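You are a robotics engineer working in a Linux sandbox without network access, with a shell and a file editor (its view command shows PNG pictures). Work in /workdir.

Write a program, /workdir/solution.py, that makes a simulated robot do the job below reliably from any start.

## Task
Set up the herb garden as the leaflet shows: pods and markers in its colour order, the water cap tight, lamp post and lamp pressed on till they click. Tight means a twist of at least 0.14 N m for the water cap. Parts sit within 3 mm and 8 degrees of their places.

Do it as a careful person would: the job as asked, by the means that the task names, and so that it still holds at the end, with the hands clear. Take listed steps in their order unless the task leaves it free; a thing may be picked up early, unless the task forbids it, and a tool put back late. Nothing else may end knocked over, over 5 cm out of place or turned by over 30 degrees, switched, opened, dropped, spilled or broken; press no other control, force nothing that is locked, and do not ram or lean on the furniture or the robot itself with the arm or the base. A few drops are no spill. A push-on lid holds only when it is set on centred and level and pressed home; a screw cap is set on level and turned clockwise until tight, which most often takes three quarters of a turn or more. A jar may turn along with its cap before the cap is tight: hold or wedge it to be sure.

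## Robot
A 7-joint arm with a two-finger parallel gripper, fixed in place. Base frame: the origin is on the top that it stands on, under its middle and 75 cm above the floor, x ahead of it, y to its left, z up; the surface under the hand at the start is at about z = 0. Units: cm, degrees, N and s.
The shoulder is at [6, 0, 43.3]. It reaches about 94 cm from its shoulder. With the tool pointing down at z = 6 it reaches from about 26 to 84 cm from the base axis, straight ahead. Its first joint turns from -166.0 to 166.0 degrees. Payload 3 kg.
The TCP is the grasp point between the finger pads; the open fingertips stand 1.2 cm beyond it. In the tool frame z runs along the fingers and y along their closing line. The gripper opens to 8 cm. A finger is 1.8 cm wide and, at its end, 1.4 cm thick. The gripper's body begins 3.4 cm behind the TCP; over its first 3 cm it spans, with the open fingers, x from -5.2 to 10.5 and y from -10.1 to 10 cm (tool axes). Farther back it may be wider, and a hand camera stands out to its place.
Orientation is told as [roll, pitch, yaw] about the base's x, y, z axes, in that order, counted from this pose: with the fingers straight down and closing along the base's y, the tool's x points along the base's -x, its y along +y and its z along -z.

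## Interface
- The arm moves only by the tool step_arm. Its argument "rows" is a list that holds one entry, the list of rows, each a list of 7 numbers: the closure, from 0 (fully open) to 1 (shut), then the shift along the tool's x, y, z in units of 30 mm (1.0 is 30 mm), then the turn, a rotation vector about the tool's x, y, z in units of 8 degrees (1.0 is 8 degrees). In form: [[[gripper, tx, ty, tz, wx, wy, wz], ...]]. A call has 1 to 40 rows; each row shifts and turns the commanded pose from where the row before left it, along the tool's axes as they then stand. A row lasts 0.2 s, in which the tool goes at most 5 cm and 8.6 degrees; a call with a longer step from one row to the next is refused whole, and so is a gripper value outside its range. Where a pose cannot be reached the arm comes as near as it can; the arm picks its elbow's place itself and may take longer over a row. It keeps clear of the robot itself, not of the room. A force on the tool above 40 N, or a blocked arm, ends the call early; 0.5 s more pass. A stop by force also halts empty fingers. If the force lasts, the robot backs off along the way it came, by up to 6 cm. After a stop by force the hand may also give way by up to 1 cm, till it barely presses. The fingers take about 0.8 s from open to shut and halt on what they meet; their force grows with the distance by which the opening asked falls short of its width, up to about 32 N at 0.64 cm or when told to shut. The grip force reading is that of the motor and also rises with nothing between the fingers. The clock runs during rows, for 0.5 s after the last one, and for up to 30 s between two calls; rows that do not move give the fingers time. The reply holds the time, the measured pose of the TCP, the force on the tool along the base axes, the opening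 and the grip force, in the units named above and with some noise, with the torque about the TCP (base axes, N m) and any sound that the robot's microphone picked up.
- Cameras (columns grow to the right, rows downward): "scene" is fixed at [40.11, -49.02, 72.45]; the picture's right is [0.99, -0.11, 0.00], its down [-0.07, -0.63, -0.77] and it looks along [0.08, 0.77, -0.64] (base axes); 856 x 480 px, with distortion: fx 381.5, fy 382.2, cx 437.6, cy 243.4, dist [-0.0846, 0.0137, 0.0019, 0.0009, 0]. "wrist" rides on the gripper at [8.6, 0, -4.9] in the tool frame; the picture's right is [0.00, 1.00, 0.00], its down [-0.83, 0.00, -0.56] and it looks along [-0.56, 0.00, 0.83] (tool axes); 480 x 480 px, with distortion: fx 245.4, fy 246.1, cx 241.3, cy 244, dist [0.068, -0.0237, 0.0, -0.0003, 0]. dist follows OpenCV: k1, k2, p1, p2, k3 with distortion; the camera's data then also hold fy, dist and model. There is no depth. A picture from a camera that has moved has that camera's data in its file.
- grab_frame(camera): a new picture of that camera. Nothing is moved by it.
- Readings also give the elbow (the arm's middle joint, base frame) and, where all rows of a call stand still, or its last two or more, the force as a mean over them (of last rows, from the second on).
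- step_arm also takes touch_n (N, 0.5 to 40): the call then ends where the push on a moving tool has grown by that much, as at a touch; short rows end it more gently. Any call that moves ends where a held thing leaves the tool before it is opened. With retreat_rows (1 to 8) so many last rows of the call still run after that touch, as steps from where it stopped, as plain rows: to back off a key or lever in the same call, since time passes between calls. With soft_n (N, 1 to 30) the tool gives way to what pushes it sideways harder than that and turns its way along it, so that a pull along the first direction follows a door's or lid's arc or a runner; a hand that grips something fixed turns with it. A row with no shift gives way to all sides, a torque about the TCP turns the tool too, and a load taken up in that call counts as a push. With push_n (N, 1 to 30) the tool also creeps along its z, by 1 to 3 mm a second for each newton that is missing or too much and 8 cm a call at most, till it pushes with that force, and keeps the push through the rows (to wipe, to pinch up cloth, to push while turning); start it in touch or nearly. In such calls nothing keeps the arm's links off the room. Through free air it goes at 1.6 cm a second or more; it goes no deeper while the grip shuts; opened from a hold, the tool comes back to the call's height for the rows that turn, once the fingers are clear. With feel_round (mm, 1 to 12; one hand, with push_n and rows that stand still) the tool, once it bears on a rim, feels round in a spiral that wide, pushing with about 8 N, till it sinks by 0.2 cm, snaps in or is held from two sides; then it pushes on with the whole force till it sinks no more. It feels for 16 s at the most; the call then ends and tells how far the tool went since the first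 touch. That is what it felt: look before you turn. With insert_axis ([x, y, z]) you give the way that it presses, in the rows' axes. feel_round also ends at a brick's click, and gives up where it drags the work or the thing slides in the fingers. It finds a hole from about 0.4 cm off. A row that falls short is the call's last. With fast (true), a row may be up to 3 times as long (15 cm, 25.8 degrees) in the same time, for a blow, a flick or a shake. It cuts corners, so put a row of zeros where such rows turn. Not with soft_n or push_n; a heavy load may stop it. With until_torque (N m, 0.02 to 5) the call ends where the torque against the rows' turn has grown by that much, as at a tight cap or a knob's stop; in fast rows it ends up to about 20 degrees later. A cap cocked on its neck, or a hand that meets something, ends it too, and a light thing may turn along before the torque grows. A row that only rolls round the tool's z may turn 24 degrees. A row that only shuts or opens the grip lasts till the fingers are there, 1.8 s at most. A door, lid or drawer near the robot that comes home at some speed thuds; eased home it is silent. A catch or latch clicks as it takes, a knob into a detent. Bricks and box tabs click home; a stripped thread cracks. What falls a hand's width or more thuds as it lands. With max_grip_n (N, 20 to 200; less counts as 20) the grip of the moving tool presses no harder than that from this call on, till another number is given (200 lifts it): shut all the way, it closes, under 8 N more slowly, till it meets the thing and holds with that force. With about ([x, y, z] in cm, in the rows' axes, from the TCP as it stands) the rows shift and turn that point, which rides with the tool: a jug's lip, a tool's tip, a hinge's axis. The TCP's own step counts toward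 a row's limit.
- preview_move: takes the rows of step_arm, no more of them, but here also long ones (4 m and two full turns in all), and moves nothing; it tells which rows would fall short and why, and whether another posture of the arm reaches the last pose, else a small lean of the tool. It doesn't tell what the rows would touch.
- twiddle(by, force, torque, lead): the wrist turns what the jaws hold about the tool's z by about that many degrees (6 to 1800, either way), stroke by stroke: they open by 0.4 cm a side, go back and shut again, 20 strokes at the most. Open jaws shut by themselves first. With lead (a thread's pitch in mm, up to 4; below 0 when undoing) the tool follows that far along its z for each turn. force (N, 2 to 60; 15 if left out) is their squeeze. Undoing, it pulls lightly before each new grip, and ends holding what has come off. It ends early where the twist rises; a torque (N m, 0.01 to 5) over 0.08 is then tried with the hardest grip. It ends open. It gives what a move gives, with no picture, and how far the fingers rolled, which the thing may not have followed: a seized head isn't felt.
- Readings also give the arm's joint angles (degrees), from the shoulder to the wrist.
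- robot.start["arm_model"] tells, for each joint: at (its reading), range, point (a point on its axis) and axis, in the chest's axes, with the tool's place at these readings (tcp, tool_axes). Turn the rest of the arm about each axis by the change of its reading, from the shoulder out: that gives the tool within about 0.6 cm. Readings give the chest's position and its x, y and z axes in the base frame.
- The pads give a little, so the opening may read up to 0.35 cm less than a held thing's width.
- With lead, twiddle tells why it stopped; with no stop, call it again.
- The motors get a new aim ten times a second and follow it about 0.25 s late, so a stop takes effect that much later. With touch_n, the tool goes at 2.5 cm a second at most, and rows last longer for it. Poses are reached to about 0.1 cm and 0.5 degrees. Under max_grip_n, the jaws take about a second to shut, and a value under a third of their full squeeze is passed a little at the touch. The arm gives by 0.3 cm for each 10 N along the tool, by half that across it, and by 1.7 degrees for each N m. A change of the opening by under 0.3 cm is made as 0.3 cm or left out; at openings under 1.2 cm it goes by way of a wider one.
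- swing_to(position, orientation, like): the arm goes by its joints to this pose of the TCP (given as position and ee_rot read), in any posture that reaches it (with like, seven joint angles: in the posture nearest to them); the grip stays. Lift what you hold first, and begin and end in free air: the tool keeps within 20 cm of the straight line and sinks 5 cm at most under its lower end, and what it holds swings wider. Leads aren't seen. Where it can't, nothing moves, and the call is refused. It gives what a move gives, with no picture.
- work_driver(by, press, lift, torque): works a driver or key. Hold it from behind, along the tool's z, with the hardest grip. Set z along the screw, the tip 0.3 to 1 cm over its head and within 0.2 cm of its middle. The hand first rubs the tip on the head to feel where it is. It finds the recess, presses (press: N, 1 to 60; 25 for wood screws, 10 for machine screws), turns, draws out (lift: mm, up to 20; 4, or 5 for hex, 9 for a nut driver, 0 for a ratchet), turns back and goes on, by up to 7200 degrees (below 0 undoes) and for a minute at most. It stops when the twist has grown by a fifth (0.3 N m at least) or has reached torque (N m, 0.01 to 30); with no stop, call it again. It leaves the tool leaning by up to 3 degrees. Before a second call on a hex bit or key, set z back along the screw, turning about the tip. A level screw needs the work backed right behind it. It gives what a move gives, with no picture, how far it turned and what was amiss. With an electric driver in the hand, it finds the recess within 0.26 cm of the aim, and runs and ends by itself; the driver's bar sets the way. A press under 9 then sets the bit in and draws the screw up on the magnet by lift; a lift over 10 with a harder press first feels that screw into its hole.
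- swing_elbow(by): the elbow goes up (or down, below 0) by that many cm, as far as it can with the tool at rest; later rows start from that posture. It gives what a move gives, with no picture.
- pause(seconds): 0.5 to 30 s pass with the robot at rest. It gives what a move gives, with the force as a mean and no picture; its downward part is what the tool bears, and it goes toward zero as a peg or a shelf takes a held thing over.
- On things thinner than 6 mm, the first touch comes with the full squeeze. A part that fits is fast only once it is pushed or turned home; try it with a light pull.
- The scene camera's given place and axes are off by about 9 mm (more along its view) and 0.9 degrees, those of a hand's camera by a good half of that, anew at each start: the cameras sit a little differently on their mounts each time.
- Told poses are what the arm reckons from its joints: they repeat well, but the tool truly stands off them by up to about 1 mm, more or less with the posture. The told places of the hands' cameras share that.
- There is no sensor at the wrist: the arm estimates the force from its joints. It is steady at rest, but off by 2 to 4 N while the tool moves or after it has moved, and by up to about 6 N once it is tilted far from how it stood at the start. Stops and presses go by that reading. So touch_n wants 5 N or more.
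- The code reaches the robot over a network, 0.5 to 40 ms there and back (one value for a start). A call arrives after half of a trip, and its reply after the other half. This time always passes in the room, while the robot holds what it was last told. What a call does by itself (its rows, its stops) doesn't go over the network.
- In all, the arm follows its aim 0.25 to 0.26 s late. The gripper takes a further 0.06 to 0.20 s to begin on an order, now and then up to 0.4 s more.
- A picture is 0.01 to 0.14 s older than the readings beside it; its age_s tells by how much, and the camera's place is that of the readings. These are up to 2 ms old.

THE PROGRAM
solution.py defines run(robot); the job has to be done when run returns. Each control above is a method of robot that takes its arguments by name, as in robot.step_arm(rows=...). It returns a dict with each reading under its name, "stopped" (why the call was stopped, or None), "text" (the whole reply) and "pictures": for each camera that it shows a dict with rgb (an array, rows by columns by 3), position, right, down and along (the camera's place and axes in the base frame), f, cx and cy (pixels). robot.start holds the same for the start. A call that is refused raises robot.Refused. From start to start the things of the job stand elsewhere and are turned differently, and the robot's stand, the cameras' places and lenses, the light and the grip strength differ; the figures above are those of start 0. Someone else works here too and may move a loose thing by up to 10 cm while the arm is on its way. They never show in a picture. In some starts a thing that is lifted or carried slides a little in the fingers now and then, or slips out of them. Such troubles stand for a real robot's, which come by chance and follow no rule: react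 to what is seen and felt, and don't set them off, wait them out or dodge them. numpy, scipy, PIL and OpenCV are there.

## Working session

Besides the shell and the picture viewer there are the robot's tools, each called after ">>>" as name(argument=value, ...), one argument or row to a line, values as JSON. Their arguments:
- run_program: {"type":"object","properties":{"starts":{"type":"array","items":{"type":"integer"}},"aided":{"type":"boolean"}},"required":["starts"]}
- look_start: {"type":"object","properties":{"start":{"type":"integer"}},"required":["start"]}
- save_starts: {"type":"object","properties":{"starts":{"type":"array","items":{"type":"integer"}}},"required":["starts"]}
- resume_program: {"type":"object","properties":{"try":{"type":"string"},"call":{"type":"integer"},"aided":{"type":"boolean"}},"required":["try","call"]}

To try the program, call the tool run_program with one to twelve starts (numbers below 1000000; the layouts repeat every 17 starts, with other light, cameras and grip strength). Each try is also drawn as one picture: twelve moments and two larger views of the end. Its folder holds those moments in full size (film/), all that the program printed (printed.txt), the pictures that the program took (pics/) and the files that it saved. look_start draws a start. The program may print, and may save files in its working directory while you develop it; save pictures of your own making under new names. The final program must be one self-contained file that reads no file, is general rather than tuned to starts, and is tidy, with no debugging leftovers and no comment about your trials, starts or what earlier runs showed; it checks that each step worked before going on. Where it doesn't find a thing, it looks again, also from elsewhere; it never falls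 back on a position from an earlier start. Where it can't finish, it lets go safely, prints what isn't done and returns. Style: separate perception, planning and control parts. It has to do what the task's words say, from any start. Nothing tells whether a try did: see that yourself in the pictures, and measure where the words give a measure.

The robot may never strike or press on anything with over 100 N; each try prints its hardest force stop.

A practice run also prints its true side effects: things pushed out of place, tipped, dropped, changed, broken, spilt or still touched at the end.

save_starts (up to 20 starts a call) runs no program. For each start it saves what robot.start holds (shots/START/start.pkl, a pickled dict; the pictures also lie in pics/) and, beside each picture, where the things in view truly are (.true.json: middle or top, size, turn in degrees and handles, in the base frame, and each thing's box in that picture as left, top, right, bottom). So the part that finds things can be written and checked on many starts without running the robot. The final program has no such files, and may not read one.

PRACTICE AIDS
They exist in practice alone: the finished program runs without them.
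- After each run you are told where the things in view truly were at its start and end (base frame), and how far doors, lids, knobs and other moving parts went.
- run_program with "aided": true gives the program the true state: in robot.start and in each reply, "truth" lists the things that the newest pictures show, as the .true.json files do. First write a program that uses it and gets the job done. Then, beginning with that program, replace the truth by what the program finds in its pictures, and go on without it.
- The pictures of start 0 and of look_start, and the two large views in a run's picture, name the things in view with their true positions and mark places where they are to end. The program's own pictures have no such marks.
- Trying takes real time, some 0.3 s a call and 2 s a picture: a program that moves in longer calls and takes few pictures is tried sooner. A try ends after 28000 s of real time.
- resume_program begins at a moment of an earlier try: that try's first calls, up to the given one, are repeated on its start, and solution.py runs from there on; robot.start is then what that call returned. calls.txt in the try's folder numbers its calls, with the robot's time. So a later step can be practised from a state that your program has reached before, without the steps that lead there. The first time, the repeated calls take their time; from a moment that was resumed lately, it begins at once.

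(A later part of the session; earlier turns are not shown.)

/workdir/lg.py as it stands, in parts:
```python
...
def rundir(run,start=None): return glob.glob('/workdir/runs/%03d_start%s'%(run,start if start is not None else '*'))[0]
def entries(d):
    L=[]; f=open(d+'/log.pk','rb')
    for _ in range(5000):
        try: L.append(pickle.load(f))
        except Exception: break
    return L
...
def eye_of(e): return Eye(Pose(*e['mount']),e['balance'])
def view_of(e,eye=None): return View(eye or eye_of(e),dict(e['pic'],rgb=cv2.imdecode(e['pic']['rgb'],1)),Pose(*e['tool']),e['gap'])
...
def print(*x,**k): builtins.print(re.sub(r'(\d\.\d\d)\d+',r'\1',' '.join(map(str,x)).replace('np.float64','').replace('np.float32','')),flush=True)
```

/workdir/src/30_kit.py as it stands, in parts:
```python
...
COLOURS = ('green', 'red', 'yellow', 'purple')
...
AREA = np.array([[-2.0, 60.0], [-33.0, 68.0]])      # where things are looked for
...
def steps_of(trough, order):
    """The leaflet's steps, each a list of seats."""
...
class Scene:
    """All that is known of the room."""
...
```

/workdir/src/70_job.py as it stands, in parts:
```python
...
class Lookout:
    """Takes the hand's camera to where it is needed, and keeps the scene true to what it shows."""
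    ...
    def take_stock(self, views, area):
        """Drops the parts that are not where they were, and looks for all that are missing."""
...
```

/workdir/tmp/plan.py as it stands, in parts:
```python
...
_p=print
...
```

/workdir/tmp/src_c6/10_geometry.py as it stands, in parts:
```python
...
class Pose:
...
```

```bash
cd /workdir && cat src/60_control.py
```

```text
# ======================================================================================
# Control
# ======================================================================================

CAP_TORQUE = 0.2            # N m; tight is 0.14
CAP_OPENING = 5.2
CAP_LEAD = 0.3              # how far the cap sinks in a turn
LEAST_TURN = 270            # a cap that is hard to turn before this sits cocked
LEAN = 0.2                  # how far a marker's top can be pushed aside in the rack


class Trouble(Exception):
    """A step did not go as planned."""


class NoWay(Trouble):
    """The arm does not get to a pose of the tool."""

    def __init__(self, pose):
        super().__init__(f'no way to {pose.p.round(1)}')
        self.pose = pose


class Slip(Trouble):
    """A part has left the fingers."""


def reading_pose(reply):
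    return Pose(reply['position'], Rotation.from_euler('xyz', reply['ee_rot'], degrees=True).as_matrix() @ DOWN)


class Arm:
    """Moves the arm, and keeps track of the pose that it was last told (its aim)."""

    def __init__(self, robot):
        self.robot = robot
        self.clicks = 0
        self.note(robot.start)
        self.aim = self.tool
        self.closure = 1 - self.gap / FULL_OPENING

    def note(self, reply):
        self.reply = reply
        self.tool = reading_pose(reply)
        self.q = np.array(reply['joint angles'], float)
        self.gap = float(reply['finger_gap'])
        self.force = np.array(reply['contact_force'], float)
        heard = ' '.join(line for line in reply['text'].splitlines() if line.startswith('heard'))
        self.clicks += 'snap' in heard or 'click' in heard
        tell_reply(self) #dev

    def rows_through(self, poses):
        rows = []
        for a, b in zip(poses, poses[1:]):
            step = a.inv() * b
            rows.append([float(v) for v in (np.clip(self.closure, 0, 1), *(step.p / 3), *(turn_of(step.R) / 8))])
        return rows

    def still(self, count):
        return self.rows_through([self.aim] * (count + 1))

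    def run(self, rows, **options):
        self.note(self.robot.step_arm(rows=[rows], **options))

    def follow(self, poses, **options):
        """Goes through the poses, one a row. False if it was stopped or fell short."""
        poses = [self.aim] + list(poses)
        for k in range(0, len(poses) - 1, 40):
            stretch = poses[k:k + 41]
            self.run(self.rows_through(stretch), **options)
            shift, angle = self.tool.gap_to(stretch[-1])
            if self.reply['stopped'] or shift > 0.6 or angle > 2.5:
                self.aim = self.tool
                return False
            self.aim = stretch[-1]
        return True

    def glide(self, way, step=1.2, **options):
        return self.follow(along([self.aim] + list(way), step, min(5.0, 8 * step))[1:], **options)

    def can_glide(self, way):
        rows = self.rows_through(along([self.aim] + list(way), 2.0, 7.0))
        verdict = self.robot.preview_move(rows=[rows[:40]])['text']
        if 'every row is in reach' not in verdict: print('      preview', self.q, verdict[:400]) #dev
        return 'every row is in reach' in verdict

    def settle(self, target, point=(0, 0, 0), tolerance=0.04):
        """Trims the aim till the point (tool frame) stands where it would with the tool at the target."""
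        for _ in range(4):
            error = target(point) - self.tool(point)
            if np.linalg.norm(error[:2]) < tolerance and abs(error[2]) < 2 * tolerance:
                break
            self.follow([self.aim.moved(0.7 * error)] * 2)

    def rest(self):
        """Takes over the pose in which a call that moves by itself has left the tool."""
        self.aim = self.tool

    def swing(self, q):
        target = tool_at(q)
        with warnings.catch_warnings():
            warnings.simplefilter('ignore')
            angles = Rotation.from_matrix(target.R @ DOWN).as_euler('xyz', degrees=True)
        self.note(self.robot.swing_to(position=target.p.tolist(), orientation=angles.tolist(), like=q.tolist()))
        shift, angle = self.tool.gap_to(target)
        arrived = not self.reply['stopped'] and shift < 0.6 and angle < 2.5
        self.aim = target if arrived else self.tool
        return arrived

    def trace(self, q):
        """Takes the tool along the way of a swing by rows; the arm then picks its posture itself."""
        travel = abs(q - self.q) @ [1.0, 1.0, 1.0, 1.0, 0.5, 0.5, 0.5]
        way = [tool_at(s) for s in np.linspace(self.q, q, int(travel / 6) + 2)[1:]]
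        return self.can_glide(way) and self.glide(way, 2.5)

    def open_to(self, opening):
        self.closure = 1 - opening / FULL_OPENING
        if abs(self.gap - opening) > 0.1:
            self.run(self.still(2))

    def shut(self):
        self.closure = 1.0
        self.run(self.still(3))


@dataclass
class Hold:
    """A part in the fingers."""
    part: Part
    pose: Pose                  # of the part, in the tool's frame
    grasp: Grasp
    gap: float
    known: bool = True          # False once it has shifted in a way that is not known


class Pilot:
    """Takes the hand through the room and does the single motions of the job."""

    def __init__(self, arm, scene):
        self.arm, self.scene = arm, scene
        self.hold = None
        self.way_out = []       # back to free air, while the hand is down among the things

    def held_part(self):
        return replace(self.hold.part, pose=self.arm.tool * self.hold.pose, depth=0.0)

    def check_hold(self):
        if self.hold and self.arm.gap < min(0.5 * self.hold.gap, 0.35):
            part, self.hold = self.hold.part, None
            raise Slip(f'the {part} slipped out of the fingers')
        if self.hold and self.hold.known and abs(self.arm.gap - self.hold.gap) > 0.6:
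            self.hold.known = False
            raise Trouble(f'the {self.hold.part} has shifted in the fingers')

    def swing(self, router, q):
        try:
            return self.arm.swing(q)
        except self.arm.robot.Refused:
            print('      refused', self.arm.q, q) #dev
            router.refused.append(q)
            return self.arm.trace(q)

    def travel(self, goals):
        """Swings the arm to one of the postures, which are all of one pose of the tool."""
        arm, target = self.arm, tool_at(goals[0])
        load = self.hold and Cloud(self.hold.pose(self.hold.part.kind.cloud.points.reshape(-1, 3)))
        router = Router(self.scene.obstacles(), round(arm.gap, 1), load)
        for _ in range(6):
            if router.room(arm.q[None])[0] < 0.4:
                arm.glide([arm.aim.moved(3 * Z)], 0.6, touch_n=8)
            for q in router.route(arm.q, goals) or []:
                arrived = self.swing(router, q)
                self.check_hold()
                if not arrived or abs(arm.q - q).max() > 20:
                    break
            else:
                if arm.tool.gap_to(target)[0] > 0.6:
                    break
            shift, angle = arm.tool.gap_to(target)
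            if shift < 0.6 and angle < 2.5:
                return
        raise NoWay(target)

    def approach(self, access, opening=None):
        """Goes to the start of an access, and makes sure that the arm can follow it from there."""
        if opening is not None:
            self.arm.open_to(min(opening, self.arm.gap))
        try:
            self.travel(access.postures)
        except NoWay:
            raise NoWay(access.way[-1]) from None
        if not self.arm.can_glide(with_roll(access.way[1:], access.tight)):
            raise NoWay(access.way[-1])
        if opening is not None:
            self.arm.open_to(opening)

    def creep(self, target, step, touch=7):
        """Moves to a pose unless it touches something first."""
        arrived = self.arm.glide([target], step, touch_n=touch)
        self.check_hold()
        return arrived

    def descend(self, way, point=(0, 0, 0)):
        """From free air to the pose just clear of the part."""
        self.way_out = [way[0]]
        if not self.creep(way[1], 0.6, 8):
            raise Trouble('the hand met something on its way down')
        self.way_out = [way[1], way[0]]
        self.arm.settle(way[1], point)

    def withdraw(self):
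        way, self.way_out = self.way_out, []
        for pose, step in zip(way, (0.3, 0.9)):
            if pose is way[-1] or pose.p[2] > self.arm.aim.p[2]:
                self.arm.glide([pose], step)
                self.check_hold()

    def reach(self, tool):
        """The last bit of the way, straight down."""
        self.arm.settle(tool.moved((self.way_out[0].p - tool.p)[2] * Z))
        if not self.creep(self.arm.aim.moved((tool.p - self.arm.tool.p)[2] * Z), 0.2, 6):
            raise Trouble('the fingers met something on their way down')

    def wedge_in(self, tool, opening, marker, tight):
        """The last bit of the way to a marker in the rack. The hand rolls so that one pad's edge dips into the gap,
        nudges the marker aside as far as its slot lets it lean, and rolls back as the finger goes in."""
        arm, edge = self.arm, leading_edge(tool, opening, marker, tight)
        corner = marker.pose(MARKER.height * Z) + MARKER.solids[1].half[1] * tight
        out, down = (corner - tool(edge)) @ tight, (corner - tool(edge))[2]
        above = tool.turned(wedge_roll(tight), tool(edge)).moved((out + 0.3) * tight + (down + 0.5) * Z)
        arm.glide([above], 0.4)
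        arm.settle(above, edge)
        self.creep(arm.aim.moved(-0.95 * Z), 0.1, 5)
        print('      dipped', (arm.tool(edge) - corner) @ tight, (arm.tool(edge) - corner)[2], 'of', -down, arm.force) #dev
        if arm.tool(edge)[2] > corner[2] - 0.08:
            raise Trouble('the finger did not dip in between the markers')
        arm.glide([arm.aim.moved(-((arm.aim(edge) - corner) @ tight + 1.2 * LEAN) * tight)], 0.25)
        print('      nudged', (arm.tool(edge) - corner) @ tight, (arm.tool(edge) - corner)[2], arm.force) #dev
        entered = tool.moved((arm.aim(edge) - tool(edge)) @ tight * tight + max(-down - 0.4, 0) * Z)
        self.creep(entered, 0.25, 16)
        print('      entered', (arm.tool(edge) - corner) @ tight, (arm.tool(edge) - corner)[2], arm.force, arm.tool.gap_to(tool)) #dev
        if arm.tool(edge)[2] < corner[2] - 0.2:
            self.creep(tool.moved(-1.4 * LEAN * tight), 0.25, 16)
        print('      wedged', (arm.tool(edge) - corner) @ tight, (arm.tool(edge) - corner)[2], arm.force, arm.tool.gap_to(tool)) #dev
        if arm.tool(edge)[2] > tool(edge)[2] + 0.25:
            raise Trouble('the finger did not get in between the markers')

    def grip(self, part, grasp):
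        """Shuts the fingers on a part; they centre it and square it up between them."""
        self.arm.shut()
        if abs(self.arm.gap - grasp.width + 0.1) > 0.4:
            gap = self.arm.gap
            self.arm.open_to(grasp.opening)
            raise Trouble(f'the fingers closed to {gap:.1f} cm on the {part}')
        print('      gripped', self.arm.gap, self.arm.force) #dev
        pose = self.arm.tool.inv() * part.pose
        pose = pose.turned(turn_onto(pose.R @ grasp.pose.R[:, 1], Y), PAD_MIDDLE * Z)
        pose.p[1] = grasp.pose.inv().p[1]
        self.hold = Hold(part, pose, replace(grasp, pose=pose.inv()), self.arm.gap)

    def height_over(self, goal):
        return self.held_part().pose.p[2] - goal.p[2]

    def lower(self, goal, lead):
        """Lowers the held part till it bears, slowly where it enters and where it ends. Returns how high it stayed."""
        heights = [self.height_over(goal)]
        while heights[-1] > -0.7:
            h = heights[-1]
            heights.append(h - (0.3 if h > lead + 0.9 else 0.25 if 0.6 < h < lead - 1.5 else 0.12))
        self.arm.follow([self.arm.aim.moved((h - heights[0]) * Z) for h in heights[1:]], touch_n=6)
        self.check_hold()
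        return self.height_over(goal)

    def feel_in(self, goal, width):
        """Feels round for the opening that the held part goes into. Returns how high it stayed."""
        self.arm.run(self.arm.still(3), push_n=8, feel_round=width, insert_axis=(self.arm.aim.R.T @ -Z).tolist())
        self.arm.rest()
        self.check_hold()
        return self.height_over(goal)

    def let_go(self):
        """Opens the fingers; returns the part where it then is."""
        part, opening = self.held_part(), self.hold.grasp.opening
        self.hold = None
        self.arm.open_to(opening)
        if self.way_out:
            self.way_out[0] = self.arm.aim.moved(max((self.way_out[0].p - self.arm.aim.p)[2], 2.0) * Z)
        return part

    def set_down(self):
        """The last resort: lowers the held part onto whatever is below it, and lets go."""
        self.way_out = [self.arm.aim] * 2
        self.arm.glide([self.arm.aim.moved(-self.arm.aim.p[2] * Z)], 0.4, touch_n=6)
        self.let_go()

    def press(self, height):
        """Comes down from that height over a part and presses it with the fingertips, harder and harder, till it clicks."""
        arm, clicks, unloaded = self.arm, self.arm.clicks, self.arm.force[2]
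        if self.creep(arm.aim.moved(-(height + 0.8) * Z), 0.15, 5):
            raise Trouble('there was nothing to press on')
        start = arm.tool.p[2]
        print('      touched', arm.tool.p, arm.force) #dev
        for _ in range(40):
            if arm.clicks > clicks or arm.force[2] - unloaded > 33 or arm.reply['stopped'] and arm.force[2] > 20:
                break
            if start - arm.tool.p[2] > 2.5:
                raise Trouble('the part gave way under the fingers')
            rows = arm.rows_through([arm.aim, arm.aim.moved(-0.12 * Z)])
            arm.aim = arm.aim.moved(-0.12 * Z)
            arm.run(rows)
        print('      pressed', arm.tool.p, arm.force, arm.clicks - clicks) #dev
        return arm.clicks > clicks

    def twiddle(self, angle, centre):
        """Turns the cap between the fingers, and brings the open fingers back over its axis.
        Returns how far they rolled, and whether they stopped at the torque asked."""
        arm = self.arm
        reply = arm.robot.twiddle(by=angle, force=25, torque=CAP_TORQUE * (1 if angle > 0 else 3), lead=10 * CAP_LEAD * np.sign(angle))
        arm.note(reply)
        arm.rest()
        arm.open_to(CAP_OPENING)
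        rolled = np.sign(angle) * abs(float(reply.get('fingers rolled', 0)))
        centred = Pose(centre - CAP_LEAD * rolled / 360 * Z, turn_onto(arm.tool.R[:, 2], -Z) @ arm.tool.R)
        arm.glide([centred], 0.3, touch_n=8)
        return rolled, 'torque asked' in (reply['stopped'] or '')

    def screw(self):
        """Turns the cap till it is tight; if it binds early, undoes it and begins anew. False if it stays loose."""
        top, turned, restarts = self.arm.tool.p, 0.0, 0
        for _ in range(9):
            rolled, hard = self.twiddle(400, top - CAP_LEAD * turned / 360 * Z)
            turned += rolled
            print('      turned', turned, hard, self.arm.tool.p, self.arm.q) #dev
            if hard and (turned > LEAST_TURN or restarts == 2):
                return True
            if hard:
                self.twiddle(-turned - 90, top + CAP_LEAD / 4 * Z)
                turned, restarts = 0.0, restarts + 1
        return False
```

```bash
cd /workdir && cat src/70_job.py; cat dev_run.py ex/none.py
```

```text
# ======================================================================================
# The job
# ======================================================================================

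# Poses of the tool (place, yaw, pitch) to look for the trough from; and, counted from it, to look at all things from.
FIRST_LOOKS = [((38, 15, 30), 0, 30), ((38, -8, 30), 0, 30), ((38, 38, 30), 0, 30), ((46, 15, 36), 0, 20), ((34, 15, 36), 60, 25)]
SURVEY = [((2, 2, 18), -60, 25), ((4, -13, 13), 0, 15), ((-4, -34, 17), 0, 30), ((8, -34, 17), 15, 30), ((2, -20, 17), 60, 30),
          ((0, 2, 24), 30, 10), ((-10, 15, 17), 90, 15), ((-10, 22, 17), 30, 30), ((-10, 29, 17), 0, 30), ((-4, 36, 17), -15, 30)]
GONE = 0.25         # a part in plain view that matches worse than this is not where it was
MOST_TURNS, MOST_TROUBLES, MOST_REPEATS = 200, 40, 6


class Lookout:
    """Takes the hand's camera to where it is needed, and keeps the scene true to what it shows."""

    def __init__(self, pilot):
        self.pilot, self.arm, self.scene = pilot, pilot.arm, pilot.scene
        self.eye = Eye()
        self.doubts = []        # places where the scene may be wrong
        self.rounds = 0
        self.post_measured = False

    def look(self):
        picture = self.arm.robot.grab_frame(camera='wrist')['pictures']['wrist']
        log_picture(self, picture) #dev
        return View(self.eye, picture, self.arm.tool, self.arm.gap)

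    def look_from(self, poses):
        """A view from the first of the poses that the arm gets to, in a list; empty if there is none."""
        obstacles = self.scene.obstacles()
        for goals in itertools.islice(filter(len, (free_postures(obstacles, pose) for pose in poses)), 2):
            try:
                self.pilot.travel(goals)
            except NoWay:
                continue
            self.arm.open_to(FULL_OPENING)
            return [self.look()]
        return []

    def look_round(self, place, height, count=3):
        views = []
        for poses in viewpoints(place, height):
            views += self.look_from(poses) if len(views) < count else []
        return views

    def tour(self):
        """Views of the whole work space; each tour takes them from somewhat other places."""
        aside = 4 * (self.rounds > 0) * about(2, 140 * self.rounds) @ X
        self.rounds += 1
        return [view for p, yaw, pitch in SURVEY
                for view in self.look_from(tool_pose(self.scene.trough.p + p + aside + rise * Z, yaw, pitch) for rise in (0, 6, 12))]

    def survey(self):
        """Finds the trough, learns how the camera sits, reads the leaflet and finds the parts."""
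        scene, views = self.scene, []
        for p, yaw, pitch in FIRST_LOOKS:
            views = self.look_from([tool_pose(p, yaw, pitch)])
            scene.trough = views and find_trough(views[0])
            if scene.trough:
                break
        else:
            raise Trouble('the trough was not found')
        scene.unseen = 19.0
        views += self.tour()
        scene.trough = fit_trough(views, scene.trough, Obstacles([]), (1.2, 0.8, 0.5, 0.3, 0.2, 0.1, 0.1), True)
        print('   trough', scene.trough.p, turn_of(scene.trough.R), 'mount', self.eye.mount.p, turn_of(self.eye.mount.R), match_of(TROUGH_LOOKS, scene.trough, views, Obstacles([]))) #dev
        if match_of(TROUGH_LOOKS, scene.trough, views, Obstacles([])).share < 0.6:
            raise Trouble('the views of the trough do not agree')
        self.eye.balance = balance_of(views, scene.trough)
        order = next(filter(None, (read_leaflet(view, scene.trough) for view in self.leaflet_views(views))), None)
        if not order:
            raise Trouble('the leaflet could not be read')
        scene.steps = steps_of(scene.trough, order)
        for view in views:
            view.tints.clear()
        self.take_stock(views, AREA)
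        if scene.missing():
            scene.unseen = 19.0
            self.take_stock(views + self.tour(), AREA)

    def leaflet_views(self, views):
        yield from views
        for y, x in itertools.product((-13, 0, 13), (5, 0)):
            yield from self.look_from([tool_pose(self.scene.trough((x, y, 14)), 0, 15)])

    def take_stock(self, views, area):
        """Drops the parts that are not where they were, and looks for all that are missing."""
        scene = self.scene
        scene.unseen = 0.0
        self.track(views)
        for part in scene.loose():
            if self.is_gone(part, views):
                scene.remove(part)
        search = scene.missing() and Search(views, area)
        for kind, colour, count in scene.missing():
            count -= sum(self.claim(seat, views) for seat in scene.seats if (seat.kind, seat.colour) == (kind, colour) and not seat.part)
            for part in search.find(kind, colour, count, scene) if count > 0 else []:
                scene.add(part)
                print('      found', part, part.middle, 'axis', part.pose.R[:, 2], 'yaw %.0f' % turn_of(part.pose.R)[2], part.depth, part.sure) #dev
        print('   missing', [(k.name, c, n) for k, c, n in scene.missing()]) #dev

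    def track(self, views):
        """Follows the trough, which slides a little whenever something is pushed into it. Returns the change."""
        parts, old = self.scene.parts + ([self.pilot.held_part()] if self.pilot.hold else []), self.scene.trough
        pose, match = track_trough(views, old, Obstacles([s for part in parts for s in part.solids()]))
        print('      track', (pose.p - old.p)[:2], turn_of(pose.R)[2], '%.2f %.0f' % (match.share, match.visible)) #dev
        if match.visible > PLAIN and match.share > 0.7:
            self.scene.move_trough(pose)
        return self.scene.trough * old.inv()

    def claim(self, seat, views):
        """Whether the views show a part in the seat; it is then taken into the scene."""
        if not seat.tried:
            return False
        part, match = fit_part(seat.filled(), views, self.scene.obstacles(), FINE, (0.2, 0.2, 0.3, 0, 0, 0))
        print('      claim', part, part.pose.p - seat.pose.p, match) #dev
        if match.share > 0.45 and np.linalg.norm(part.pose.p - seat.pose.p) < 0.5:
            seat.part = seat.filled()
            self.scene.parts.append(seat.part)
        return seat.part is not None

    def is_gone(self, part, views):
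        _, match = fit_part(part, views, self.scene.obstacles(part), FINE[1:])
        if match.visible > 2 * PLAIN and match.share < 0.4: print('      weak', part, part.middle, match) #dev
        return match.visible > (5 if part.looks.tint == 'white' else 2) * PLAIN and match.share < GONE and not match.views

    def lose(self, part, why):
        self.scene.remove(part)
        self.doubts.append(part.middle)
        raise Trouble(f'the {part} {why}')

    def study(self, place):
        """Looks closely at a place from several sides and puts the scene right there."""
        views = self.look_round(place, 21)
        for part in self.scene.loose():
            if not part.sure and np.linalg.norm(part.middle - place) < 7:
                self.scene.remove(part)
        known = list(self.scene.parts)
        self.take_stock(views, np.clip(place[:2, None] + [-20, 20], AREA[:, :1], AREA[:, 1:]))
        for part in self.scene.parts:
            part.sure |= part not in known and np.linalg.norm(part.middle - place) < 7

    def check_round(self, part, view):
        """Makes sure that the loose things round a part are still where they were."""
        for other in self.scene.loose():
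            if other is not part and np.linalg.norm(other.middle - part.middle) < 20 and self.is_gone(other, [view]):
                self.lose(other, 'is no longer where it was')

    def locate(self, part, views):
        """Updates the pose of a part from close views, of which the last is new. Returns the change."""
        things = self.scene.obstacles(part)
        fitted, match = refit(part, views, things)
        latest = match_of(part.looks, fitted.pose, views[-1:], things, floor_of(part))
        print('      locate', part, fitted.middle - part.middle, turn_of(fitted.pose.R @ part.pose.R.T), '%.2f %.0f / %.2f %.0f' % (match.share, match.visible, latest.share, latest.visible)) #dev
        if latest.visible > PLAIN and latest.share < GONE:
            self.lose(part, 'is no longer where it was')
        if match.visible < PLAIN or match.share < 0.45:
            return Pose()
        change, (shift, angle) = fitted.pose * part.pose.inv(), part.pose.gap_to(fitted.pose)
        part.pose = fitted.pose
        if shift > 0.7 or angle > 8:
            raise Trouble(f'the {part} stands otherwise than thought')
        return change

    def check_held(self, view, suspect):
        """Puts the hold right if the part has slid in the fingers."""
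        hold = self.pilot.hold
        slid = fit_held(self.pilot.held_part(), view, self.scene.obstacles(), suspect)
        if slid:
            hold.pose = self.arm.tool.inv() * slid.pose
            hold.grasp = replace(hold.grasp, pose=hold.pose.inv())

    def check_seated(self, seat):
        """Makes sure that a part that has been let go is in its seat."""
        views = [self.look()]
        self.track(views)
        part, match = fit_part(seat.part, views, self.scene.obstacles(seat.part), FINE, (0.3, 0.3, 0.1, 0, 0, 0))
        print('      seated', part, part.pose.p - seat.pose.p, '%.2f %.0f' % (match.share, match.visible)) #dev
        if match.visible > PLAIN and match.share < GONE:
            self.lose(seat.part, 'is not seen in its place')

    def measure_post(self, post):
        """The pose of the mounted post, with its lean."""
        views = self.look_round(post.pose(15 * Z), 15, 2)
        fitted, match = fit_part(post, views, self.scene.obstacles(post), FINE, (0.1, 0.1, 0.05, 0.7, 0.7, 1.5), Pose(post.pose(post.depth * Z)))
        print('      post top', fitted.pose(16.8 * Z), 'was', post.pose(16.8 * Z), turn_of(fitted.pose.R), match) #dev
        self.post_measured = True
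        if match.share > 0.45:
            post.pose = fitted.pose
        return post.pose

    def inspect(self):
        """Whether all parts are seen in their seats."""
        views = [view for y in (-11, 9) for view in self.look_round(self.scene.trough((-2, y, 3)), 24, 1)]
        self.track(views)
        for seat in self.scene.seats:
            print('      inspect', seat.part, (lambda f: (f[0].pose.p - seat.pose.p, '%.2f %.0f' % (f[1].share, f[1].visible)))(fit_part(seat.part, views, self.scene.obstacles(seat.part), FINE, (0.3, 0.3, 0.3, 0, 0, 0)))) #dev
            if self.is_gone(seat.part, views):
                self.lose(seat.part, 'is not seen in its place')
        return True


class Gardener:
    """Does the leaflet's steps in their order, and gets over what goes wrong on the way."""

    def __init__(self, robot):
        self.arm, self.scene = Arm(robot), Scene()
        self.pilot = Pilot(self.arm, self.scene)
        self.lookout = Lookout(self.pilot)
        self.banned = []        # poses of the tool that did not work
        self.finished = False

    def work(self):
        troubles = collections.Counter()
        for _ in range(MOST_TURNS):
            try:
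                self.advance()
            except (Trouble, self.arm.robot.Refused) as trouble:
                print(f'{self.arm.reply["time_s"]:.0f} s: {trouble}')
                troubles[str(trouble)] += 1
                if isinstance(trouble, NoWay):
                    self.banned.append(trouble.pose)
                if isinstance(trouble, Slip):
                    self.lookout.doubts.append(np.r_[self.arm.tool.p[:2], 4.0])
            if self.finished or sum(troubles.values()) > MOST_TROUBLES or max(troubles.values(), default=0) > MOST_REPEATS:
                break

    def advance(self):
        """Does the next thing that is due."""
        scene = self.scene
        step = next((step for step in scene.steps if not all(seat.part and seat.fast for seat in step)), [])
        seats = [seat for seat in step if not seat.part]
        wanted = [part for part in scene.loose() if any((s.kind, s.colour) == (part.kind, part.colour) for s in seats)]
        unsure = [part for part in wanted if not part.sure]
        if self.pilot.way_out:
            self.pilot.withdraw()
        elif self.pilot.hold:
            self.put_down()
        elif not scene.steps:
            self.lookout.survey()
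        elif self.lookout.doubts:
            self.lookout.study(self.lookout.doubts.pop())
        elif not step:
            self.finished = self.lookout.inspect()
        elif not seats:
            self.fasten(step[0])
        elif seats[0].kind is LAMP and not self.lookout.post_measured:
            seats[0].pose = self.lookout.measure_post(scene.steps[-2][0].part) * LAMP_ON_POST
        elif len(wanted) < len(seats):
            self.lookout.take_stock(self.lookout.tour(), AREA)
            if any(kind is seats[0].kind for kind, _, _ in scene.missing()):
                raise Trouble(f'a {seats[0].kind.name} is not to be seen')
        elif unsure and len(unsure) == len(wanted) or any(not part.upright and part.middle[2] > 6 for part in unsure):
            self.lookout.study(unsure[0].middle)
        else:
            move = plan_move(scene, seats, self.banned)
            if not move:
                for part in wanted:
                    part.sure = False
                raise Trouble(f'no way was found to take a {seats[0].kind.name}')
            tell_move(self, move) #dev
            if not move.part.sure:
                return self.lookout.study(move.part.middle)
            self.take(move.part, move.transfer)
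            self.bring(move)

    def reach_for(self, part, access, opening):
        """Brings the open fingers down to a part, looking at it on the way."""
        pilot, lookout = self.pilot, self.lookout
        if part.kind.round:
            part.pose = access.goal
        pilot.approach(access, opening)
        views = [lookout.look()]
        change = lookout.locate(part, views)
        lookout.check_round(part, views[0])
        way = [access.way[0]] + [change * pose for pose in access.way[1:]]
        try:
            pilot.descend(way)
            change = lookout.locate(part, views + [lookout.look()])
            if access.tight is None:
                pilot.reach(change * way[2])
            else:
                pilot.wedge_in(change * way[2], opening, part, access.tight)
        except Trouble:
            self.banned.append(way[2])
            raise

    def take(self, part, transfer):
        self.reach_for(part, transfer.pick, transfer.grasp.opening)
        try:
            self.pilot.grip(part, transfer.grasp)
        except Trouble as trouble:
            self.lookout.lose(part, f'was missed: {trouble}')
        self.scene.remove(part)
        if transfer.pick.tight is not None:
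            self.arm.glide([self.arm.aim.moved(1.4 * LEAN * transfer.pick.tight)])
        self.pilot.withdraw()

    def access_to(self, goals, lead):
        """A way to one of the goals; with a load the wrist is turned over only if there is no other."""
        hold, obstacles = self.pilot.hold, self.scene.obstacles()
        site = Site(obstacles, hold.part.kind, goals, lead, [hold.grasp], self.banned)
        return site.best_access([family_of(self.arm.q)]) or site.best_access(range(3))

    def carry_over(self, access, suspect=False):
        """Carries the held part to just above its goal, and returns the goal as it is seen from there;
        None if the part has slid so far in the fingers that the way has to be planned anew."""
        pilot, lookout = self.pilot, self.lookout
        pilot.approach(access)
        view = lookout.look()
        lookout.check_held(view, suspect)
        goal = lookout.track([view]) * access.goal
        change = goal * pilot.hold.pose.inv() * access.way[2].inv()
        if np.linalg.norm(turn_of(change.R)) > 3:
            return None
        pilot.descend([access.way[0]] + [change * pose for pose in access.way[1:]], pilot.hold.pose.p)
        return goal

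    def insert(self, goal, lead):
        """Lowers the held part into its place; False if it stays on top."""
        pilot = self.pilot
        height = pilot.lower(goal, lead)
        print('      lowered %.2f of %.2f' % (height, lead)) #dev
        if lead and height > 0.3:
            height = pilot.feel_in(goal, 5)
            print('      felt %.2f' % height, 'off', pilot.held_part().pose.p - goal.p) #dev
            if np.linalg.norm((pilot.held_part().pose.p - goal.p)[:2]) > 0.9 or height < -0.9:
                return False
        return not lead or height < max(0.55, (0.2 if pilot.hold.part.kind is DOME else 0.45) * lead)

    def bring(self, move):
        """Takes the held part to its goal and lets it go there."""
        pilot, clicks = self.pilot, self.arm.clicks
        goals = [self.scene.trough.inv() * goal for goal in move.goals]
        access, misses = move.transfer.place, 0
        for attempt in range(5):
            if attempt or family_of(self.arm.q) != family_of(access.postures[0]):
                access = self.access_to([self.scene.trough * goal for goal in goals], move.lead)
            try:
                goal = access and self.carry_over(access, misses > 0)
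                if goal:
                    if move.seat:
                        move.seat.tried = True
                    if self.insert(goal, move.lead):
                        break
                    self.banned += access.way[2:] * (misses > 0)
                    misses += 1
                    pilot.withdraw()
            except NoWay as trouble:
                self.banned.append(trouble.pose)
        else:
            raise Trouble(f'the {move.part} did not go in')
        part = self.leave(goal, move.lead)
        if move.seat:
            move.seat.part = part
            move.seat.fast |= part.kind is not CAP and self.arm.clicks > clicks
        pilot.withdraw()
        if move.seat:
            self.lookout.check_seated(move.seat)

    def leave(self, goal, lead):
        """Lets the held part go, and takes it into the scene."""
        part = self.pilot.let_go()
        part = replace(part, pose=goal, depth=lead, parkings=part.parkings + 1, sure=bool(lead) or part.upright and part.kind is not DOME)
        self.scene.parts.append(part)
        return part

    def put_down(self):
        """Sets the held part down at a station or, failing that, on a free spot just as it is held."""
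        part, known = self.pilot.held_part(), self.pilot.hold.known
        options = (stations(self.scene, part, lying) for lying in (not part.upright, part.upright) if known)
        for goals, lead in itertools.chain(options, [(free_spots(self.scene, part, part.pose.R), 0.0)]):
            access = goals and self.access_to(goals, lead)
            goal = access and self.carry_over(access)
            if goal and self.insert(goal, lead):
                self.leave(goal, lead).sure = bool(lead)
                return
            self.pilot.withdraw()
        raise Trouble(f'there is no place to put the {part} down')

    def access_from_above(self, part, height, opening):
        grasp = Grasp(Pose((part.kind.height + height) * Z, DOWN), opening, opening)
        goals = [part.pose * Pose(R=about(2, yaw)) for yaw in range(0, 360, 360 if part.kind.round else 45)]
        access = Site(self.scene.obstacles(part), part.kind, goals, part.depth, [grasp], self.banned).best_access(range(3))
        if not access:
            raise Trouble(f'no way was found to the top of the {part}')
        tell_access(self, access) #dev
        return access

    def fasten(self, seat):
        """Screws the cap tight, or presses the post or the lamp on till it clicks."""
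        part, pilot = seat.part, self.pilot
        if part.kind is CAP:
            self.reach_for(part, self.access_from_above(part, 0.3, CAP_OPENING), CAP_OPENING)
            seat.fast = pilot.screw()
            if seat.fast:
                part.pose = seat.pose = seat.pose.moved(-CAP_SINKS * Z)
        else:
            access = self.access_from_above(part, TIP, 0.0)
            pilot.approach(access, 0.0)
            pilot.descend(access.way)
            seat.fast = pilot.press((access.way[1].p - access.way[2].p)[2])
        pilot.withdraw()
        self.arm.open_to(FULL_OPENING)
        self.lookout.check_seated(seat)
        if not seat.fast:
            raise Trouble(f'the {part} is not fast yet')

    def finish(self):
        """Lets go of what is still held, takes the hand clear and tells what is not done."""
        pilot = self.pilot
        for action in (pilot.withdraw, self.put_down, self.put_down, pilot.set_down, pilot.withdraw):
            try:
                if pilot.hold or action == pilot.withdraw:
                    action()
            except (Trouble, self.arm.robot.Refused) as trouble:
                print(trouble)
        undone = [seat for seat in self.scene.seats if not (seat.part and seat.fast)]
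        if self.finished:
            print('The herb garden is set up.')
        elif not self.scene.steps:
            print('Not done: nothing has been set up.')
        else:
            print('Not done:', ', '.join(str(seat.filled()) for seat in undone) or 'the last check')


def run(robot):
    gardener = Gardener(robot)
    gardener.work()
    gardener.finish()
import pickle,time
np.set_printoptions(suppress=True,linewidth=200,precision=2)
import builtins,signal,os,re,sys,traceback
LIMIT=3300
def _late(*a): builtins.print('WATCHDOG',flush=True); os._exit(3)
signal.signal(signal.SIGALRM,_late); signal.alarm(LIMIT)
_T0=time.time(); _NOW=[0,0,0]
def print(*x):
    s=re.sub(r'(\d\.\d\d)\d+',r'\1',' '.join(map(str,x)).replace('np.float64','').replace('np.float32',''))
    open('out.txt','a').write(s+'\n')
    if not s.startswith(' '): builtins.print(s)
KEYS=('time_s','position','ee_rot','contact_force','moment','finger_gap','gripper_force','joint angles','elbow','chest position','chest axes','mean force')
def tell_reply(a):
    r=a.reply; _NOW[0]=r['time_s']; _NOW[2]+=1
    x=[l.replace("the force on the tool changed by as much as was asked; the commanded pose now lies on the row's line, as far along as the tool got",'TOUCH').replace('; the commanded pose is now the measured one','') for l in r['text'].split('\n') if l.split(':')[0] not in KEYS and not l.startswith(('joints allow','stops so far'))]
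    if x and r is not a.robot.start: print('        %.1f'%r['time_s'],a.tool.p,'F',r['contact_force'],'gap',r['finger_gap'],x)
def log_picture(lo,pic):
    a=lo.arm; h=lo.pilot.hold; tag=sys._getframe(2).f_code.co_name
    if tag=='look_from': tag=sys._getframe(3).f_code.co_name
    P=lambda t:(t.p,t.R)
    e=dict(tag=tag,t=_NOW[0],tool=P(a.tool),gap=a.gap,q=a.q,pic=dict(pic,rgb=cv2.imencode('.png',pic['rgb'])[1]),mount=P(lo.eye.mount),balance=lo.eye.balance,
           trough=lo.scene.trough and P(lo.scene.trough),parts=[(p.kind.name,p.colour,p.depth,p.pose.p,p.pose.R) for p in lo.scene.parts],holders=[(s.pose.p,s.pose.R,s.half) for s in lo.scene.holders],
           held=h and (h.part.kind.name,h.part.colour,h.pose.p,h.pose.R))
    pickle.dump(e,open('log.pk','ab')); print('        pic',_NOW[1],tag,'%.1f'%_NOW[0]); _NOW[1]+=1
def tell_access(g,a): print('     access',describe(a.way[-1]),'leg',(a.way[0].p-a.way[1].p).round(1),a.postures[posture_cost(a.postures).argmin()].round())
def tell_move(g,m):
    print('  == %.0f s (real %.0f)'%(_NOW[0],time.time()-_T0),m.part,m.part.middle,'seat' if m.seat else 'station','score %.1f width %.2f'%(m.transfer.score,m.transfer.grasp.width))
    tell_access(g,m.transfer.pick); tell_access(g,m.transfer.place)
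_run=run
def run(robot):
    try: _run(robot)
    except Exception: print(traceback.format_exc())
    print('end %.0f s, real %.0f s'%(_NOW[0],time.time()-_T0))
```

```bash
cd /workdir && cat lib.py lg.py dev_world.py tmp/plan.py ed.py; ls runs | tail -20; free -m; nproc
```

```text
import glob,time,sys,pickle
for _f in sorted(glob.glob('/workdir/src/[0-9]*.py')): exec(compile(open(_f).read(),_f,'exec'))
exec(open('/workdir/dev_world.py').read())
np.set_printoptions(suppress=True,linewidth=180,precision=2)
"""Helpers for log.pk files. exec after lib.py."""
import builtins,re
def tell_reply(*a): pass
def rundir(run,start=None): return glob.glob('/workdir/runs/%03d_start%s'%(run,start if start is not None else '*'))[0]
def entries(d):
    L=[]; f=open(d+'/log.pk','rb')
    for _ in range(5000):
        try: L.append(pickle.load(f))
        except Exception: break
    return L
KINDS={k.name:k for k,_,_ in KIT}
def eye_of(e): return Eye(Pose(*e['mount']),e['balance'])
def view_of(e,eye=None): return View(eye or eye_of(e),dict(e['pic'],rgb=cv2.imdecode(e['pic']['rgb'],1)),Pose(*e['tool']),e['gap'])
def scene_of(e):
    sc=Scene(Pose(*e['trough']),unseen=0)
    sc.parts=[Part(KINDS[n],Pose(p,R),c,d) for n,c,d,p,R in e['parts']]
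    sc.holders=[Solid(Pose(p,R),h) for p,R,h in e['holders']]
    sc.steps=steps_of(sc.trough,COLOURS)
    for s in sc.seats:
        s.part=next((p for p in sc.parts if p.kind is s.kind and np.linalg.norm(p.pose.p-s.pose.p)<0.6),None)
    return sc
def held_of(e):
    if e['held']: n,c,p,R=e['held']; return Part(KINDS[n],Pose(*e['tool'])*Pose(p,R),c)
def picture(e,win=None,scale=1.0,over=True,gamma=0.8,label='',extra=()):
    v=view_of(e); im=cv2.imdecode(e['pic']['rgb'],1)[...,::-1]
    x,y,w,h=win or (0,0,480,480)
    im=cv2.resize((255*(im[y:y+h,x:x+w]/255.)**gamma).astype(np.uint8),None,fx=scale,fy=scale,interpolation=cv2.INTER_CUBIC if scale>1 else cv2.INTER_AREA)
    if over and e['trough']:
        for part in scene_of(e).parts+[held_of(e)]*bool(e['held'])+list(extra):
            for c in contours_of(part.looks,part.pose,[v],Obstacles([]),floor_of(part)):
                for u in (v.project(part.pose(c.points))-[x,y]+0.5)*scale-0.5: cv2.circle(im,tuple(int(round(t)) for t in u),0 if scale<1.5 else 1,(255,0,255) if part in extra else (255,255,0),-1)
    cv2.putText(im,label+' %s %.0f'%(e['tag'],e['t']),(3,13),0,0.45,(0,255,255),1); return im
def sheet(ims,cols,f='/workdir/tmp/m.png'):
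    h=max(i.shape[0] for i in ims); w=max(i.shape[1] for i in ims); rows=-(-len(ims)//cols)
    M=np.zeros((rows*h,cols*w,3),np.uint8)
    for k,i in enumerate(ims): M[k//cols*h:k//cols*h+i.shape[0],k%cols*w:k%cols*w+i.shape[1]]=i
    cv2.imwrite(f,M)
def print(*x,**k): builtins.print(re.sub(r'(\d\.\d\d)\d+',r'\1',' '.join(map(str,x)).replace('np.float64','').replace('np.float32','')),flush=True)
def known_scene(things,dy=0):
    """Development only: the scene from known places."""
    sc=Scene(Pose((36.2,15.7+dy,8.8)),unseen=0)
    for i,c in enumerate(('yellow','green','purple','red')): sc.parts.append(Part(MARKER,Pose((18,-10.8+5*i+dy,1.4)),c,1.5))
    sc.parts+=[Part(GAUGE,Pose((22.5,-17.8+dy,1.2)),depth=2.4),Part(CAP,Pose((17.5,11.2+dy,1.2))),Part(POST,Pose((17.5,19.7+dy,1.2)),depth=2.4),Part(LAMP,Pose((24.5,8.7+dy,1.2)))]
    sc.holders=[p.holder() for p in sc.parts if p.depth]
    for k,x,y,z in things: sc.parts.append(Part(k,Pose((x,y,z))))
    return sc
START2=[(POT,13.9,36,1.2),(POT,31,41,1.2),(POT,26.2,49.6,1.2),(POT,41.1,47.1,1.2),(POD,22.4,42.9,1.2),(POD,21.7,26.7,1.2),(POD,13.7,46,1.2),(POD,23.9,34.9,1.2),
 (DOME,28,-11.1,1.2),(DOME,28.6,-18.4,1.2),(DOME,39.5,-9.6,1.2),(DOME,46.9,-18.1,1.2)]
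def describe(t):
    R=t.R; z=R[:,2]; y=R[:,1]
    yaw=np.degrees(np.arctan2(-y[0],y[1])); L=about(2,-yaw)@R
    return 'p=%s yaw %.0f pitch %.0f roll %.0f'%(t.p.round(2),yaw,np.degrees(np.arctan2(-L[0,2],-L[2,2])),np.degrees(np.arcsin(y[2])))
def rooms(sc,part,t,opening):
    O=sc.obstacles(part); a=stacked([t])
    return 'hand %.2f tips %.2f body %.2f'%(O.clearance(HAND,*a,3)[0],O.clearance(fingers(opening),*a,3)[0],body_room(*a)[0])
def tell(sc,part,T):
    if T is None: print(part,'NO PLAN'); return
    print(part,'score %.2f merit %.2f width %.2f'%(T.score,T.grasp.merit,T.grasp.width))
    for n,a in(('pick',T.pick),('place',T.place)):
        q=a.postures[posture_cost(a.postures).argmin()]
        print('   ',n,describe(a.way[-1]),rooms(sc,part,a.way[-1],T.grasp.opening),'leg',(a.way[0].p-a.way[1].p).round(1),len(a.postures),q.round())
def TP(p,yaw,pitch,roll=0): return Pose(p,about(2,yaw)@about(0,roll)@about(1,pitch)@DOWN)
DEBUG=False
exec(open('lib.py').read())
import json,os
def layout(s):
    dy=5*(s in (4,5,6,8,12,13)); sc=known_scene([],dy); T={}
    fs=glob.glob('shots/%d/pics/*.true.json'%s); ts=[t for f in fs for t in json.load(open(f))['things']]
    for d in glob.glob('runs/021_start*')+['runs/020_start6','runs/020_start11']:
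        if int(d.split('start')[1])%17==s: ts+=[t for l in pickle.load(open(d+'/log.pkl','rb')) for t in l['truth'] or []]
    for t in ts:
        k={'net pot':POT,'seed pod':POD,'pod dome':DOME}.get(t['name'])
        if k and all(np.linalg.norm(np.array(t['centre'])-p.middle)>1.5 for p in sc.parts):
            R=np.eye(3)
            if t['tilt']>45: R=about(2,(t['yaw']-90)%180+180 if k is DOME else (t['yaw'])%180+90)@about(1,t['tilt'])
            sc.parts.append(Part(k,Pose(np.array(t['centre'])-R[:,2]*k.height/2,R),COLOURS[sum(p.kind is POD for p in sc.parts)%4] if k is POD else ''))
    f='tmp/parts_%d.pkl'%s
    if os.path.exists(f):
        for n,c,d,p,R in pickle.load(open(f,'rb')):
            for q in sc.parts:
                if q.kind.name==n and not q.upright and np.linalg.norm(q.middle-p-R[:,2]*q.kind.height/2)<1:
                    if q.kind is DOME and R[1,2]>0: continue
                    q.pose=Pose(q.middle-R[:,2]*q.kind.height/2,R)
    sc.steps=steps_of(sc.trough,COLOURS); return sc
_p=print
VERB=os.environ.get('V')
def print(*a):
    if VERB: _p(*a)
for s in map(int,os.environ['S'].split()):
    sc=layout(s); out=[]; t0=time.time()
    A=int(os.environ.get('A',0))
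    for step in sc.steps[:A]:
        for x in step:
            p=next((p for p in sc.loose() if (p.kind,p.colour)==(x.kind,x.colour)),None)
            if p: sc.parts.remove(p)
            x.part=x.filled(); sc.parts.append(x.part)
    for step in sc.steps[int(os.environ.get('A',0)):int(os.environ.get('B',9))]:
        for _ in range(12):
            seats=[x for x in step if not x.part]
            if not seats: break
            if not any((p.kind,p.colour)==(x.kind,x.colour) for p in sc.loose() for x in seats): out.append('(no %s)'%seats[0].kind.name); break
            t=time.time(); m=plan_move(sc,seats,[])
            if not m: out.append('NOPLAN '+seats[0].kind.name); break
            if VERB: tell(sc,m.part,m.transfer)
            out.append('%s%s%s %.0f%s'%(str(m.part)[:3],'' if m.part.upright else '_','' if m.seat else '>st',m.transfer.score,' %.0fs'%(time.time()-t) if time.time()-t>5 else ''))
            m.part.pose=m.transfer.place.goal; m.part.depth=m.lead; m.part.parkings+=1
            if m.seat: m.seat.part=m.part
    _p(s,'%.0fs'%(time.time()-t0),', '.join(out),flush=True)
def edit(f,*pairs):
    f='/workdir/'+f; s=open(f).read()
    for a,b in pairs:
        assert s.count(a)==1,(f,a,s.count(a))
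        s=s.replace(a,b)
    open(f,'w').write(s)
def between(f,a,b,new):
    f='/workdir/'+f; s=open(f).read(); assert s.count(a)==1,(a,s.count(a)); i=s.index(a); j=s.index(b,i) if b else len(s)
    open(f,'w').write(s[:i]+new+s[j:])
021_start3
021_start33
021_start4
021_start9
022_start1
023_start18
023_start34
023_start38
023_start39
023_start40
023_start47
024_start19
024_start20
024_start56
024_start59
025_start35
025_start36
025_start37
025_start42
025_start73
               total        used        free      shared  buff/cache   available
Mem:            3984         341        3383          13         484        3643
Swap:              0           0           0
2
```

```bash
cd /workdir && cat > tmp/mem.py <<'E'
exec(open('lib.py').read()); exec(open('lg.py').read())
import resource,cProfile,pstats
def rss(t): builtins.print(t,'peak %.0f MB'%(resource.getrusage(0).ru_maxrss/1024),'cpu %.1f'%time.process_time(),flush=True)
rss('import')
E=entries(rundir(25,int(sys.argv[1])))
last=[e for e in E if e['tag'] in('survey','<listcomp>','tour')][:11]
ref=E[12]; eye=eye_of(ref)
views=[view_of(e,eye) for e in last]; del E
rss('views')
sc=Scene(Pose(*ref['trough']),unseen=0); sc.steps=steps_of(sc.trough,COLOURS)
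class P: scene=sc; arm=None; hold=None
lo=Lookout(P); lo.eye=eye
pr=cProfile.Profile(); pr.enable()
lo.take_stock(views,AREA)
pr.disable(); rss('stock')
pstats.Stats(pr).sort_stats('cumtime').print_stats(18)
E
timeout 500 python3 tmp/mem.py 73 2>&1 | grep -v found | cut -c1-150
```

```text
import peak 82 MB cpu 0.8
views peak 140 MB cpu 1.0
      track [-0.  0.] 0.01 0.99 1061
   missing []
stock peak 516 MB cpu 32.5
         6857140 function calls (6856984 primitive calls) in 30.874 seconds

   Ordered by: cumulative time
   List reduced from 360 to 18 due to restriction <18>

   ncalls  tottime  percall  cumtime  percall filename:lineno(function)
        1    0.003    0.003   30.883   30.883 /workdir/src/70_job.py:88(take_stock)
       14    0.015    0.001   27.940    1.996 /workdir/src/40_perception.py:485(find)
       27    0.001    0.000   16.670    0.617 /workdir/src/40_perception.py:475(best_rest)
      667    0.270    0.000   11.456    0.017 /workdir/src/40_perception.py:152(contours_of)
      447    0.874    0.002   11.278    0.025 /workdir/src/40_perception.py:325(sweep)
       14    1.325    0.095   11.247    0.803 /workdir/src/40_perception.py:443(guesses)
    30499    6.673    0.000    7.733    0.000 /workdir/src/10_geometry.py:174(entry)
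       14    0.541    0.039    7.309    0.522 /workdir/src/40_perception.py:428(votes)
    72156    4.236    0.000    7.230    0.000 /workdir/src/40_perception.py:56(project)
  484/462    0.031    0.000    6.716    0.015 {built-in method builtins.sorted}
      299    0.003    0.000    6.673    0.022 /workdir/src/40_perception.py:477(<genexpr>)
      462    0.191    0.000    5.648    0.012 /workdir/src/40_perception.py:75(depths)
       43    0.002    0.000    5.377    0.125 /workdir/src/40_perception.py:308(fit_part)
       44    0.112    0.003    5.350    0.122 /workdir/src/40_perception.py:177(fit)
    10612    0.951    0.000    5.153    0.000 /workdir/src/40_perception.py:95(outline)
       43    0.003    0.000    4.617    0.107 /workdir/src/40_perception.py:344(align)
    10612    0.164    0.000    3.878    0.000 /workdir/src/40_perception.py:70(sees)
   327342    2.008    0.000    2.008    0.000 {method 'reduce' of 'numpy.ufunc' objects}
```

```bash
cd /workdir && cat > tmp/prof.py <<'E'
import cProfile,pstats,resource
pr=cProfile.Profile(); pr.enable()
exec(open('tmp/plan.py').read())
pr.disable(); _p('peak',resource.getrusage(0).ru_maxrss/1024)
pstats.Stats(pr).sort_stats('cumtime').print_stats(28)
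E
S="2" A=0 B=8 timeout 500 python3 tmp/prof.py | cut -c1-400
```

```text
2 167s net -1, net -1, net -1, net -2, yel -1 5s, gre -1, pur -2 8s, red -1 8s, dom 0, dom 1, dom -1 7s, dom -0, yel>st -4 28s, yel -2, gre>st -4 22s, gre -1, pur>st -7 16s, pur -1, red>st -4 12s, red -1, flo -0, wat -6 5s, lam -1, lam>st -5 8s, lam 1
peak 142.03125
         5116301 function calls (5101311 primitive calls) in 167.731 seconds

   Ordered by: cumulative time
   List reduced from 2359 to 28 due to restriction <28>

   ncalls  tottime  percall  cumtime  percall filename:lineno(function)
    406/1    0.016    0.000  167.765  167.765 {built-in method builtins.exec}
       25    0.024    0.001  166.912    6.676 /workdir/src/50_planning.py:398(plan_move)
       36    0.980    0.027  166.823    4.634 /workdir/src/50_planning.py:314(plan_transfer)
     2179    0.928    0.000  147.674    0.068 /workdir/src/50_planning.py:255(rate)
     8650   22.249    0.003  127.550    0.015 /workdir/src/10_geometry.py:187(clearance)
     3341    1.408    0.000  124.631    0.037 /workdir/src/50_planning.py:89(ease_of)
    59186   98.223    0.002   98.223    0.002 /workdir/src/10_geometry.py:155(distance_to)
     2720    0.555    0.000   20.791    0.008 /workdir/src/50_planning.py:125(strain_of)
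     3368    7.639    0.002   19.167    0.006 /workdir/src/20_robot_model.py:47(solve_postures)
   107646    9.609    0.000    9.609    0.000 {method 'reduce' of 'numpy.ufunc' objects}
        8    0.258    0.032    7.974    0.997 /workdir/src/50_planning.py:59(grasps_of)
    57531    0.231    0.000    4.981    0.000 {method 'min' of 'numpy.ndarray' objects}
    20602    0.229    0.000    4.703    0.000 /workdir/src/10_geometry.py:166(distances)
     9498    2.189    0.000    4.530    0.000 /workdir/src/20_robot_model.py:91(joint_room)
       53    0.007    0.000    4.524    0.085 /workdir/src/50_planning.py:273(access)
     8932    0.029    0.000    4.503    0.001 {method 'max' of 'numpy.ndarray' objects}
       53    0.036    0.001    4.502    0.085 /workdir/src/50_planning.py:202(find_access)
    42458    3.726    0.000    3.726    0.000 {method 'nonzero' of 'numpy.ndarray' objects}
     4430    0.009    0.000    3.645    0.001 /workdir/src/50_planning.py:252(best)
    38042    3.245    0.000    3.519    0.000 /workdir/src/10_geometry.py:14(about)
     1066    2.726    0.003    3.342    0.003 /workdir/src/50_planning.py:50(contact_patch)
       81    0.089    0.001    1.724    0.021 /workdir/src/50_planning.py:170(followers)
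      393    0.016    0.000    0.958    0.002 /workdir/src/50_planning.py:160(along)
```

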